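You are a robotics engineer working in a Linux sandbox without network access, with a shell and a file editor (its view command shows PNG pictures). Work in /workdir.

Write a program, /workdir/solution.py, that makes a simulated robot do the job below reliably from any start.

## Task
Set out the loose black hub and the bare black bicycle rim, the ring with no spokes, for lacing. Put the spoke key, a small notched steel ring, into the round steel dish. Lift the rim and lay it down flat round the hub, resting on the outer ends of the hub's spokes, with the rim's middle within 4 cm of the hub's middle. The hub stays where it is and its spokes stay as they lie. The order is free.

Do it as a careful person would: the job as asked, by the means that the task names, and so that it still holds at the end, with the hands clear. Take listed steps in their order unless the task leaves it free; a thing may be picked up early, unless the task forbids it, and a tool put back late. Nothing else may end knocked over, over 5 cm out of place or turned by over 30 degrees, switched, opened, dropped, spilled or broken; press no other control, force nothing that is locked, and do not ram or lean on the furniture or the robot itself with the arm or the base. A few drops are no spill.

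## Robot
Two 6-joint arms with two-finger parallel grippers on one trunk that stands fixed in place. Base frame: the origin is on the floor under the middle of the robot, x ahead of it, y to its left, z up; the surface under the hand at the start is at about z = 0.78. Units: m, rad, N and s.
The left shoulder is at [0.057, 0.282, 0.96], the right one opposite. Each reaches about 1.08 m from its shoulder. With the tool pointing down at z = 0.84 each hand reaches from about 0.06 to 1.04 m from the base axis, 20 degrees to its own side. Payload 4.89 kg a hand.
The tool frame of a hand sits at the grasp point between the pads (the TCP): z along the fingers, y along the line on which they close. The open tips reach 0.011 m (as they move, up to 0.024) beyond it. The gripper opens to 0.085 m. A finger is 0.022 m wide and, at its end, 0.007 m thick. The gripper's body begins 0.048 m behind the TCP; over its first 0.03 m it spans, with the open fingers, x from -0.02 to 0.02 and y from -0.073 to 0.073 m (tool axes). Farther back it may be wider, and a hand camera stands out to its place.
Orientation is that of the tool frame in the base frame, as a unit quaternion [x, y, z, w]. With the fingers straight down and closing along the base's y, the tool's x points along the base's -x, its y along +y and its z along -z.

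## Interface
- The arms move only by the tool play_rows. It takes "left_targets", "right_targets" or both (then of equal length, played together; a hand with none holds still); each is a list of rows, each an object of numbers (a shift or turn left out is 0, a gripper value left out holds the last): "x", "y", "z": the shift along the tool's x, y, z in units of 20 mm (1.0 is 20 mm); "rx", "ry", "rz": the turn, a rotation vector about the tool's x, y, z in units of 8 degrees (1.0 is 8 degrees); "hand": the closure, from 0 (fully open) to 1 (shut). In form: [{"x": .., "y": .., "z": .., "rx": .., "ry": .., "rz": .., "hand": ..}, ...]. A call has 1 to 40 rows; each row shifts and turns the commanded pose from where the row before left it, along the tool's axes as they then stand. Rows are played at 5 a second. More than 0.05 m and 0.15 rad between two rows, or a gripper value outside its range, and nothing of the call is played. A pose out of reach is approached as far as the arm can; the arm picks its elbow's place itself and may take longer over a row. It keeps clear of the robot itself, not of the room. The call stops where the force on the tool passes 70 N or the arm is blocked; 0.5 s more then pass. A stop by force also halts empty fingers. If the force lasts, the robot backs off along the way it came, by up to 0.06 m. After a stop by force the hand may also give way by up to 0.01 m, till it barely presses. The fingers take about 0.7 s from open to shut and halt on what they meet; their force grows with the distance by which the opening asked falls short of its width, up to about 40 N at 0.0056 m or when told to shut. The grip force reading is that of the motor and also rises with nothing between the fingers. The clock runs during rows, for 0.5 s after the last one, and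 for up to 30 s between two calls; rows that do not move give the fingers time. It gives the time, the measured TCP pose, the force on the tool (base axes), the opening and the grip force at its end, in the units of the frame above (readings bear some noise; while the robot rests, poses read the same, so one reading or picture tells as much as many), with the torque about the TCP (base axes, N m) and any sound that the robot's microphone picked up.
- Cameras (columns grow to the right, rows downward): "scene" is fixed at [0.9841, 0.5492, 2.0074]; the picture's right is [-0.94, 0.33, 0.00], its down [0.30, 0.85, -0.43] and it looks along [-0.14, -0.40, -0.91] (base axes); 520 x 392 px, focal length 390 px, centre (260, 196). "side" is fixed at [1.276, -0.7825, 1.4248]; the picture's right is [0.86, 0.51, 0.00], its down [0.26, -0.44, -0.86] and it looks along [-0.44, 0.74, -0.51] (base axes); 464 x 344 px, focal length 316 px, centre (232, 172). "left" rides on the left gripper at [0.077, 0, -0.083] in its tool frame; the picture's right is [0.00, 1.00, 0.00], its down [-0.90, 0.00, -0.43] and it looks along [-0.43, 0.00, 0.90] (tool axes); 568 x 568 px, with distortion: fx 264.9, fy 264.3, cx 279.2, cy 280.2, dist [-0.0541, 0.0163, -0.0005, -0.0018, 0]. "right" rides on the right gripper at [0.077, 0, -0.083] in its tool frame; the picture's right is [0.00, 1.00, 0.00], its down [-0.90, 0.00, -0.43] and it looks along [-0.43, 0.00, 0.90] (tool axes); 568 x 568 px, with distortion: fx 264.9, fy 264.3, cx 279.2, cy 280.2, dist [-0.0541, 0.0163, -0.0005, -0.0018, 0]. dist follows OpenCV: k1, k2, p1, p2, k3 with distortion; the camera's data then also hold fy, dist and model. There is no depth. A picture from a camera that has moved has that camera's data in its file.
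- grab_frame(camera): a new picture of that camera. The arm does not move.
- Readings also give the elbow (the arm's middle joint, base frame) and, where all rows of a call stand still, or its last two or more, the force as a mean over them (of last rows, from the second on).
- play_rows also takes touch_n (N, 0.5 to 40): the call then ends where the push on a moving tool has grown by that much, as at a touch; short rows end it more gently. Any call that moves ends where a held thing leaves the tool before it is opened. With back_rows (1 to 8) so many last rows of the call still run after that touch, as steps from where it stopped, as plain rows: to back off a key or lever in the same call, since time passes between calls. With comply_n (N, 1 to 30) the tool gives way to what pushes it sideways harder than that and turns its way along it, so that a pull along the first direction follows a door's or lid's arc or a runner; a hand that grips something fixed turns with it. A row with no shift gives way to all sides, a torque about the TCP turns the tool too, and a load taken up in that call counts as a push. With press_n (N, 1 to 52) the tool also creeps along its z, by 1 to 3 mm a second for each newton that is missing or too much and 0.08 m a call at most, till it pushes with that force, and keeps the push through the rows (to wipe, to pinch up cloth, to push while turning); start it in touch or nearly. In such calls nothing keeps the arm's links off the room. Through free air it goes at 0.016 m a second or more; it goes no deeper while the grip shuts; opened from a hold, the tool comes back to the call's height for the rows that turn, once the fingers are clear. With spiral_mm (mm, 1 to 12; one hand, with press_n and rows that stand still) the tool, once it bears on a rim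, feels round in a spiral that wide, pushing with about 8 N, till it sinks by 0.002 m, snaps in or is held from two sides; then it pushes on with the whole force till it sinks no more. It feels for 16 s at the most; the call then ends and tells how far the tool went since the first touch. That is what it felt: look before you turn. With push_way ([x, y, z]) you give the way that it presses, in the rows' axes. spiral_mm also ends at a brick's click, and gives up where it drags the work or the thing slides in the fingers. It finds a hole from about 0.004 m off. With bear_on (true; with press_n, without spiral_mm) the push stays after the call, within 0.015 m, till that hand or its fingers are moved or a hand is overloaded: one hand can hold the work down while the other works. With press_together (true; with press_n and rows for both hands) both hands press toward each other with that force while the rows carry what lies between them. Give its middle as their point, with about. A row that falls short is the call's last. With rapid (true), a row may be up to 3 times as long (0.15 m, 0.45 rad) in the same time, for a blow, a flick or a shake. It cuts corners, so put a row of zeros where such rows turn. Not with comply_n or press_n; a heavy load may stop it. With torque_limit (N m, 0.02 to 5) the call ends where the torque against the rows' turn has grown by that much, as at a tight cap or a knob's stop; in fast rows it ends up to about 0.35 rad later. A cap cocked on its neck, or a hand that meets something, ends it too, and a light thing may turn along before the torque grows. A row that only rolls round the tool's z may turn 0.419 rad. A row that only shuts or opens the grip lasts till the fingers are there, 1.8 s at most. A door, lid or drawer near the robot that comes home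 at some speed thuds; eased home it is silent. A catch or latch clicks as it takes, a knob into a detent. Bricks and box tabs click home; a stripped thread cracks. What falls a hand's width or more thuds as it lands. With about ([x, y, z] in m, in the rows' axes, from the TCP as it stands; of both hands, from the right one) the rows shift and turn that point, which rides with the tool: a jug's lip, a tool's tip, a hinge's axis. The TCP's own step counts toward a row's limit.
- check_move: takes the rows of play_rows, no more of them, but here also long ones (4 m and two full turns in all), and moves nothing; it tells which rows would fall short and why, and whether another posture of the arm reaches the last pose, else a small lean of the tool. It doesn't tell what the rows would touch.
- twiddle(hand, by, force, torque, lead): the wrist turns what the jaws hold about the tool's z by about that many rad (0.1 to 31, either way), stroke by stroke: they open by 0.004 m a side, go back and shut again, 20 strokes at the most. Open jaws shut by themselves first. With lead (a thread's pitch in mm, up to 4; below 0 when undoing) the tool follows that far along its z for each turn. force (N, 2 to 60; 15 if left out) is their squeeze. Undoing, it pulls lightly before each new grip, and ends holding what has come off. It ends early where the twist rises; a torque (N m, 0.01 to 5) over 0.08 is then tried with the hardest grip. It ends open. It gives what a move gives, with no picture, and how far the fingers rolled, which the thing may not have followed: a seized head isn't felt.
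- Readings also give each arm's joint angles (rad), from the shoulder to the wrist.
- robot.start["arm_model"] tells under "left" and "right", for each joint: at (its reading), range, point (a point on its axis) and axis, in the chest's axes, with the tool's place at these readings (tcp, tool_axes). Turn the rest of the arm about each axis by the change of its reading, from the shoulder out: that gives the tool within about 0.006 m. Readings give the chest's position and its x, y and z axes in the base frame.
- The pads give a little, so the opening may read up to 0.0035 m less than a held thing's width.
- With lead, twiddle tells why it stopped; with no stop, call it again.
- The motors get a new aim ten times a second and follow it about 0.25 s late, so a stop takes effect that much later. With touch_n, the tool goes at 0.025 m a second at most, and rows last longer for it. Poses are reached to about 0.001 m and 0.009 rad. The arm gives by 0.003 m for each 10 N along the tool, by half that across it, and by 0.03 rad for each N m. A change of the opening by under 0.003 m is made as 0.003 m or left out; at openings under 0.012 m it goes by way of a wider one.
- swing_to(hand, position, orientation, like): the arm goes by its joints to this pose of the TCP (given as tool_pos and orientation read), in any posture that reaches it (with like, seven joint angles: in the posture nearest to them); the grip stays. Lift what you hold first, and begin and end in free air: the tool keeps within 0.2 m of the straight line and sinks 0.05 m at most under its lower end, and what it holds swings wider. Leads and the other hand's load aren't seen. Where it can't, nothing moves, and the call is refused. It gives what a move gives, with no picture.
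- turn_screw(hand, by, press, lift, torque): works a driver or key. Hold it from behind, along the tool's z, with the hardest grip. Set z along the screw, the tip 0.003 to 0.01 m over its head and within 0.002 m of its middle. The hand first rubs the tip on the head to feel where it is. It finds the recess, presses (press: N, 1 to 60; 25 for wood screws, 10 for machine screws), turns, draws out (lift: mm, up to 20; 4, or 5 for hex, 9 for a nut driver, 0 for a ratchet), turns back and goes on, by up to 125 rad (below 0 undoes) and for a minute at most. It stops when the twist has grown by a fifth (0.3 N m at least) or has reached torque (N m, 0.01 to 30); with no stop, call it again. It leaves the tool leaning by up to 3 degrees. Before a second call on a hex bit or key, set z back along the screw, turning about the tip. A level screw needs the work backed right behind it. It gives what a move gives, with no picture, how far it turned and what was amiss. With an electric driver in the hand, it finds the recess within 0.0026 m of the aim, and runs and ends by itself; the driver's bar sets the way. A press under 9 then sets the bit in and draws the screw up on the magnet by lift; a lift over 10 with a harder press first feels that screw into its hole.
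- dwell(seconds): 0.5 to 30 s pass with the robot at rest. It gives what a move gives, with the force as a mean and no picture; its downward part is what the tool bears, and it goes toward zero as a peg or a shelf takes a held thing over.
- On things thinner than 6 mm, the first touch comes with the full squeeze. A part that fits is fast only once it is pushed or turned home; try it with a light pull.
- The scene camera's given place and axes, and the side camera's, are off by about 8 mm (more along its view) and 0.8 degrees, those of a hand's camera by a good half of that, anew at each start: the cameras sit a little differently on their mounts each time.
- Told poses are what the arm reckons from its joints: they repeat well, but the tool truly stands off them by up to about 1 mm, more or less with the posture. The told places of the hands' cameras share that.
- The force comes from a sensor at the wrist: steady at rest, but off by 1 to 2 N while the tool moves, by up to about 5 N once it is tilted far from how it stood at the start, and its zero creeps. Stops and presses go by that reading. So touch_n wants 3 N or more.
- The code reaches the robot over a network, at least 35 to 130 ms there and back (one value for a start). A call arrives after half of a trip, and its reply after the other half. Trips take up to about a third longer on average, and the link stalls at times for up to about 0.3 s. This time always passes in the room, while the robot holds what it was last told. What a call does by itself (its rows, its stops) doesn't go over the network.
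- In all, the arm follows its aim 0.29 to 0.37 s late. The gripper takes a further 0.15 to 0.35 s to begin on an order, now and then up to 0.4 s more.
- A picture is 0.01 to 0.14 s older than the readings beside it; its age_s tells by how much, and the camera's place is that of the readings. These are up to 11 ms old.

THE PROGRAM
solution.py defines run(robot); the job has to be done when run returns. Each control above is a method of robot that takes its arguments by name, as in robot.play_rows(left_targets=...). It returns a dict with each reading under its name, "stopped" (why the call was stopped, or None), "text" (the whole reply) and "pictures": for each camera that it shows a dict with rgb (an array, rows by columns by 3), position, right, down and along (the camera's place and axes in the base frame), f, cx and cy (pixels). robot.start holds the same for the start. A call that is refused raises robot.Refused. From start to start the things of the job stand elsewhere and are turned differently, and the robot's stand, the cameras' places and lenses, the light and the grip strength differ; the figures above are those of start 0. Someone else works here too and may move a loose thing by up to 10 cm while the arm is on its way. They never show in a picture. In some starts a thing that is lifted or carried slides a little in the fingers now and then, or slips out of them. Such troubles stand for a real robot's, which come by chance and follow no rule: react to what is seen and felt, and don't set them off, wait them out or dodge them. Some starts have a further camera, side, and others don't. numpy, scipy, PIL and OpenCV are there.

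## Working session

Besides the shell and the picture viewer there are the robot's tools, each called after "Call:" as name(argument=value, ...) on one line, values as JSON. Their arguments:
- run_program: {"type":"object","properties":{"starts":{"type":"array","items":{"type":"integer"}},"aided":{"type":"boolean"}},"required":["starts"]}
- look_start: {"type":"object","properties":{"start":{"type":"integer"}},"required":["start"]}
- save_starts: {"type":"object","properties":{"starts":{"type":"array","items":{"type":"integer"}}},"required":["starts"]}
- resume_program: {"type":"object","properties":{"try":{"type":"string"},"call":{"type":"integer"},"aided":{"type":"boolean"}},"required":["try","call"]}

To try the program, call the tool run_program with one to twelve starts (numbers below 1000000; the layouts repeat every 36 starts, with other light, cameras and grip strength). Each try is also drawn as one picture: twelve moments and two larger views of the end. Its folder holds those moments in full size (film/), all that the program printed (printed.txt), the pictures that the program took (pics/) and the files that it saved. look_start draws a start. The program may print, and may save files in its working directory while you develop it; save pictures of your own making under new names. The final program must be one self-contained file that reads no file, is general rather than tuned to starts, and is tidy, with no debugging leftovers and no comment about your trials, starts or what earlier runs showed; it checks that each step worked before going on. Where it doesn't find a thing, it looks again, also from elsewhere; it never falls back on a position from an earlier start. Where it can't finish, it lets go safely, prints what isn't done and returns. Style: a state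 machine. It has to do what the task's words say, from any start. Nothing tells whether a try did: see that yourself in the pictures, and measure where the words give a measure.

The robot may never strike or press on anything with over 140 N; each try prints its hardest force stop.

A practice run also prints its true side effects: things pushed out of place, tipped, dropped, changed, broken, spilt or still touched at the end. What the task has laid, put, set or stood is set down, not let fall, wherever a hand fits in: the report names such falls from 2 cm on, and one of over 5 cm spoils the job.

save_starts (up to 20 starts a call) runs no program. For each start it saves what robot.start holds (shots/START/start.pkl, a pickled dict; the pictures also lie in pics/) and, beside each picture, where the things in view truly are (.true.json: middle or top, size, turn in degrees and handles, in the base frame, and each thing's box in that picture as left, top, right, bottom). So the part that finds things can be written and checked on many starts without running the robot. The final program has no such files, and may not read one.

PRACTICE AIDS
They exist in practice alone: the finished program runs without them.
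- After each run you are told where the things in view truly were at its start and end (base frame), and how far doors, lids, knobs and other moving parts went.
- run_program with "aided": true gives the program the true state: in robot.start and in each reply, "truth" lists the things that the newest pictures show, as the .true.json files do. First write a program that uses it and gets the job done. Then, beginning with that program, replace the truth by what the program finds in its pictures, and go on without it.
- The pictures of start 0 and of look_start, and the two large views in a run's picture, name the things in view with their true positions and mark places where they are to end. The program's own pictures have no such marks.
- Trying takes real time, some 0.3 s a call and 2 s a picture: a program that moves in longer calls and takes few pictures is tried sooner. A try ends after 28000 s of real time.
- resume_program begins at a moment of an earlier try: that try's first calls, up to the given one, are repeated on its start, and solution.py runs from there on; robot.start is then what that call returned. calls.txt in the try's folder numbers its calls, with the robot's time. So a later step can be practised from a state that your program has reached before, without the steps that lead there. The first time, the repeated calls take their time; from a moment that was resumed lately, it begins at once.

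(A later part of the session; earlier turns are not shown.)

View /tmp/end030.png

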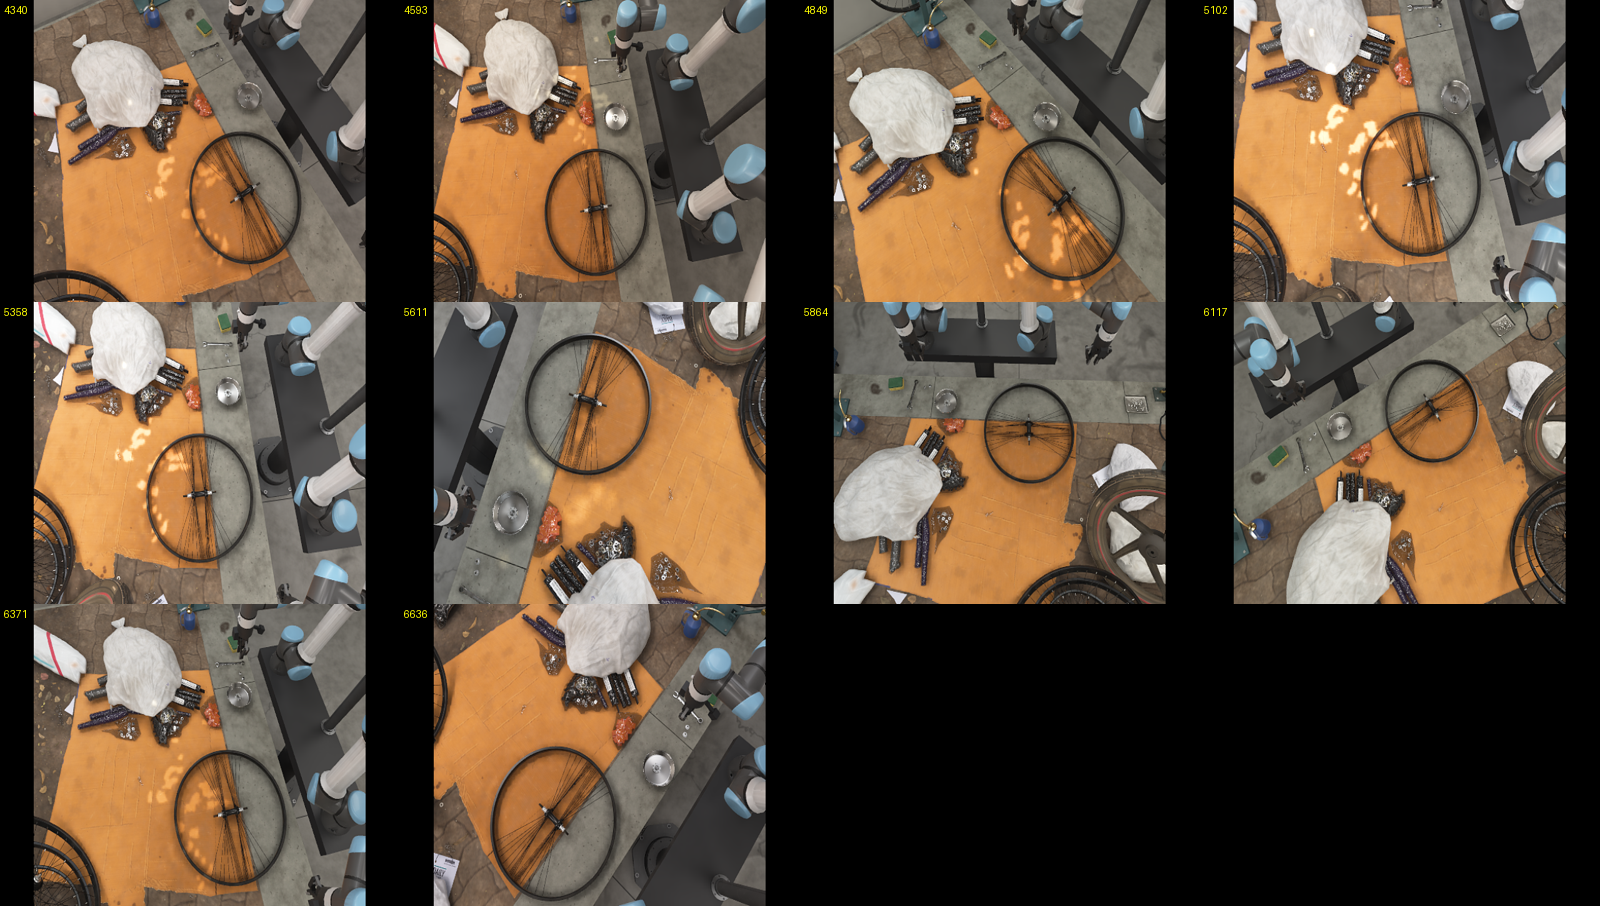

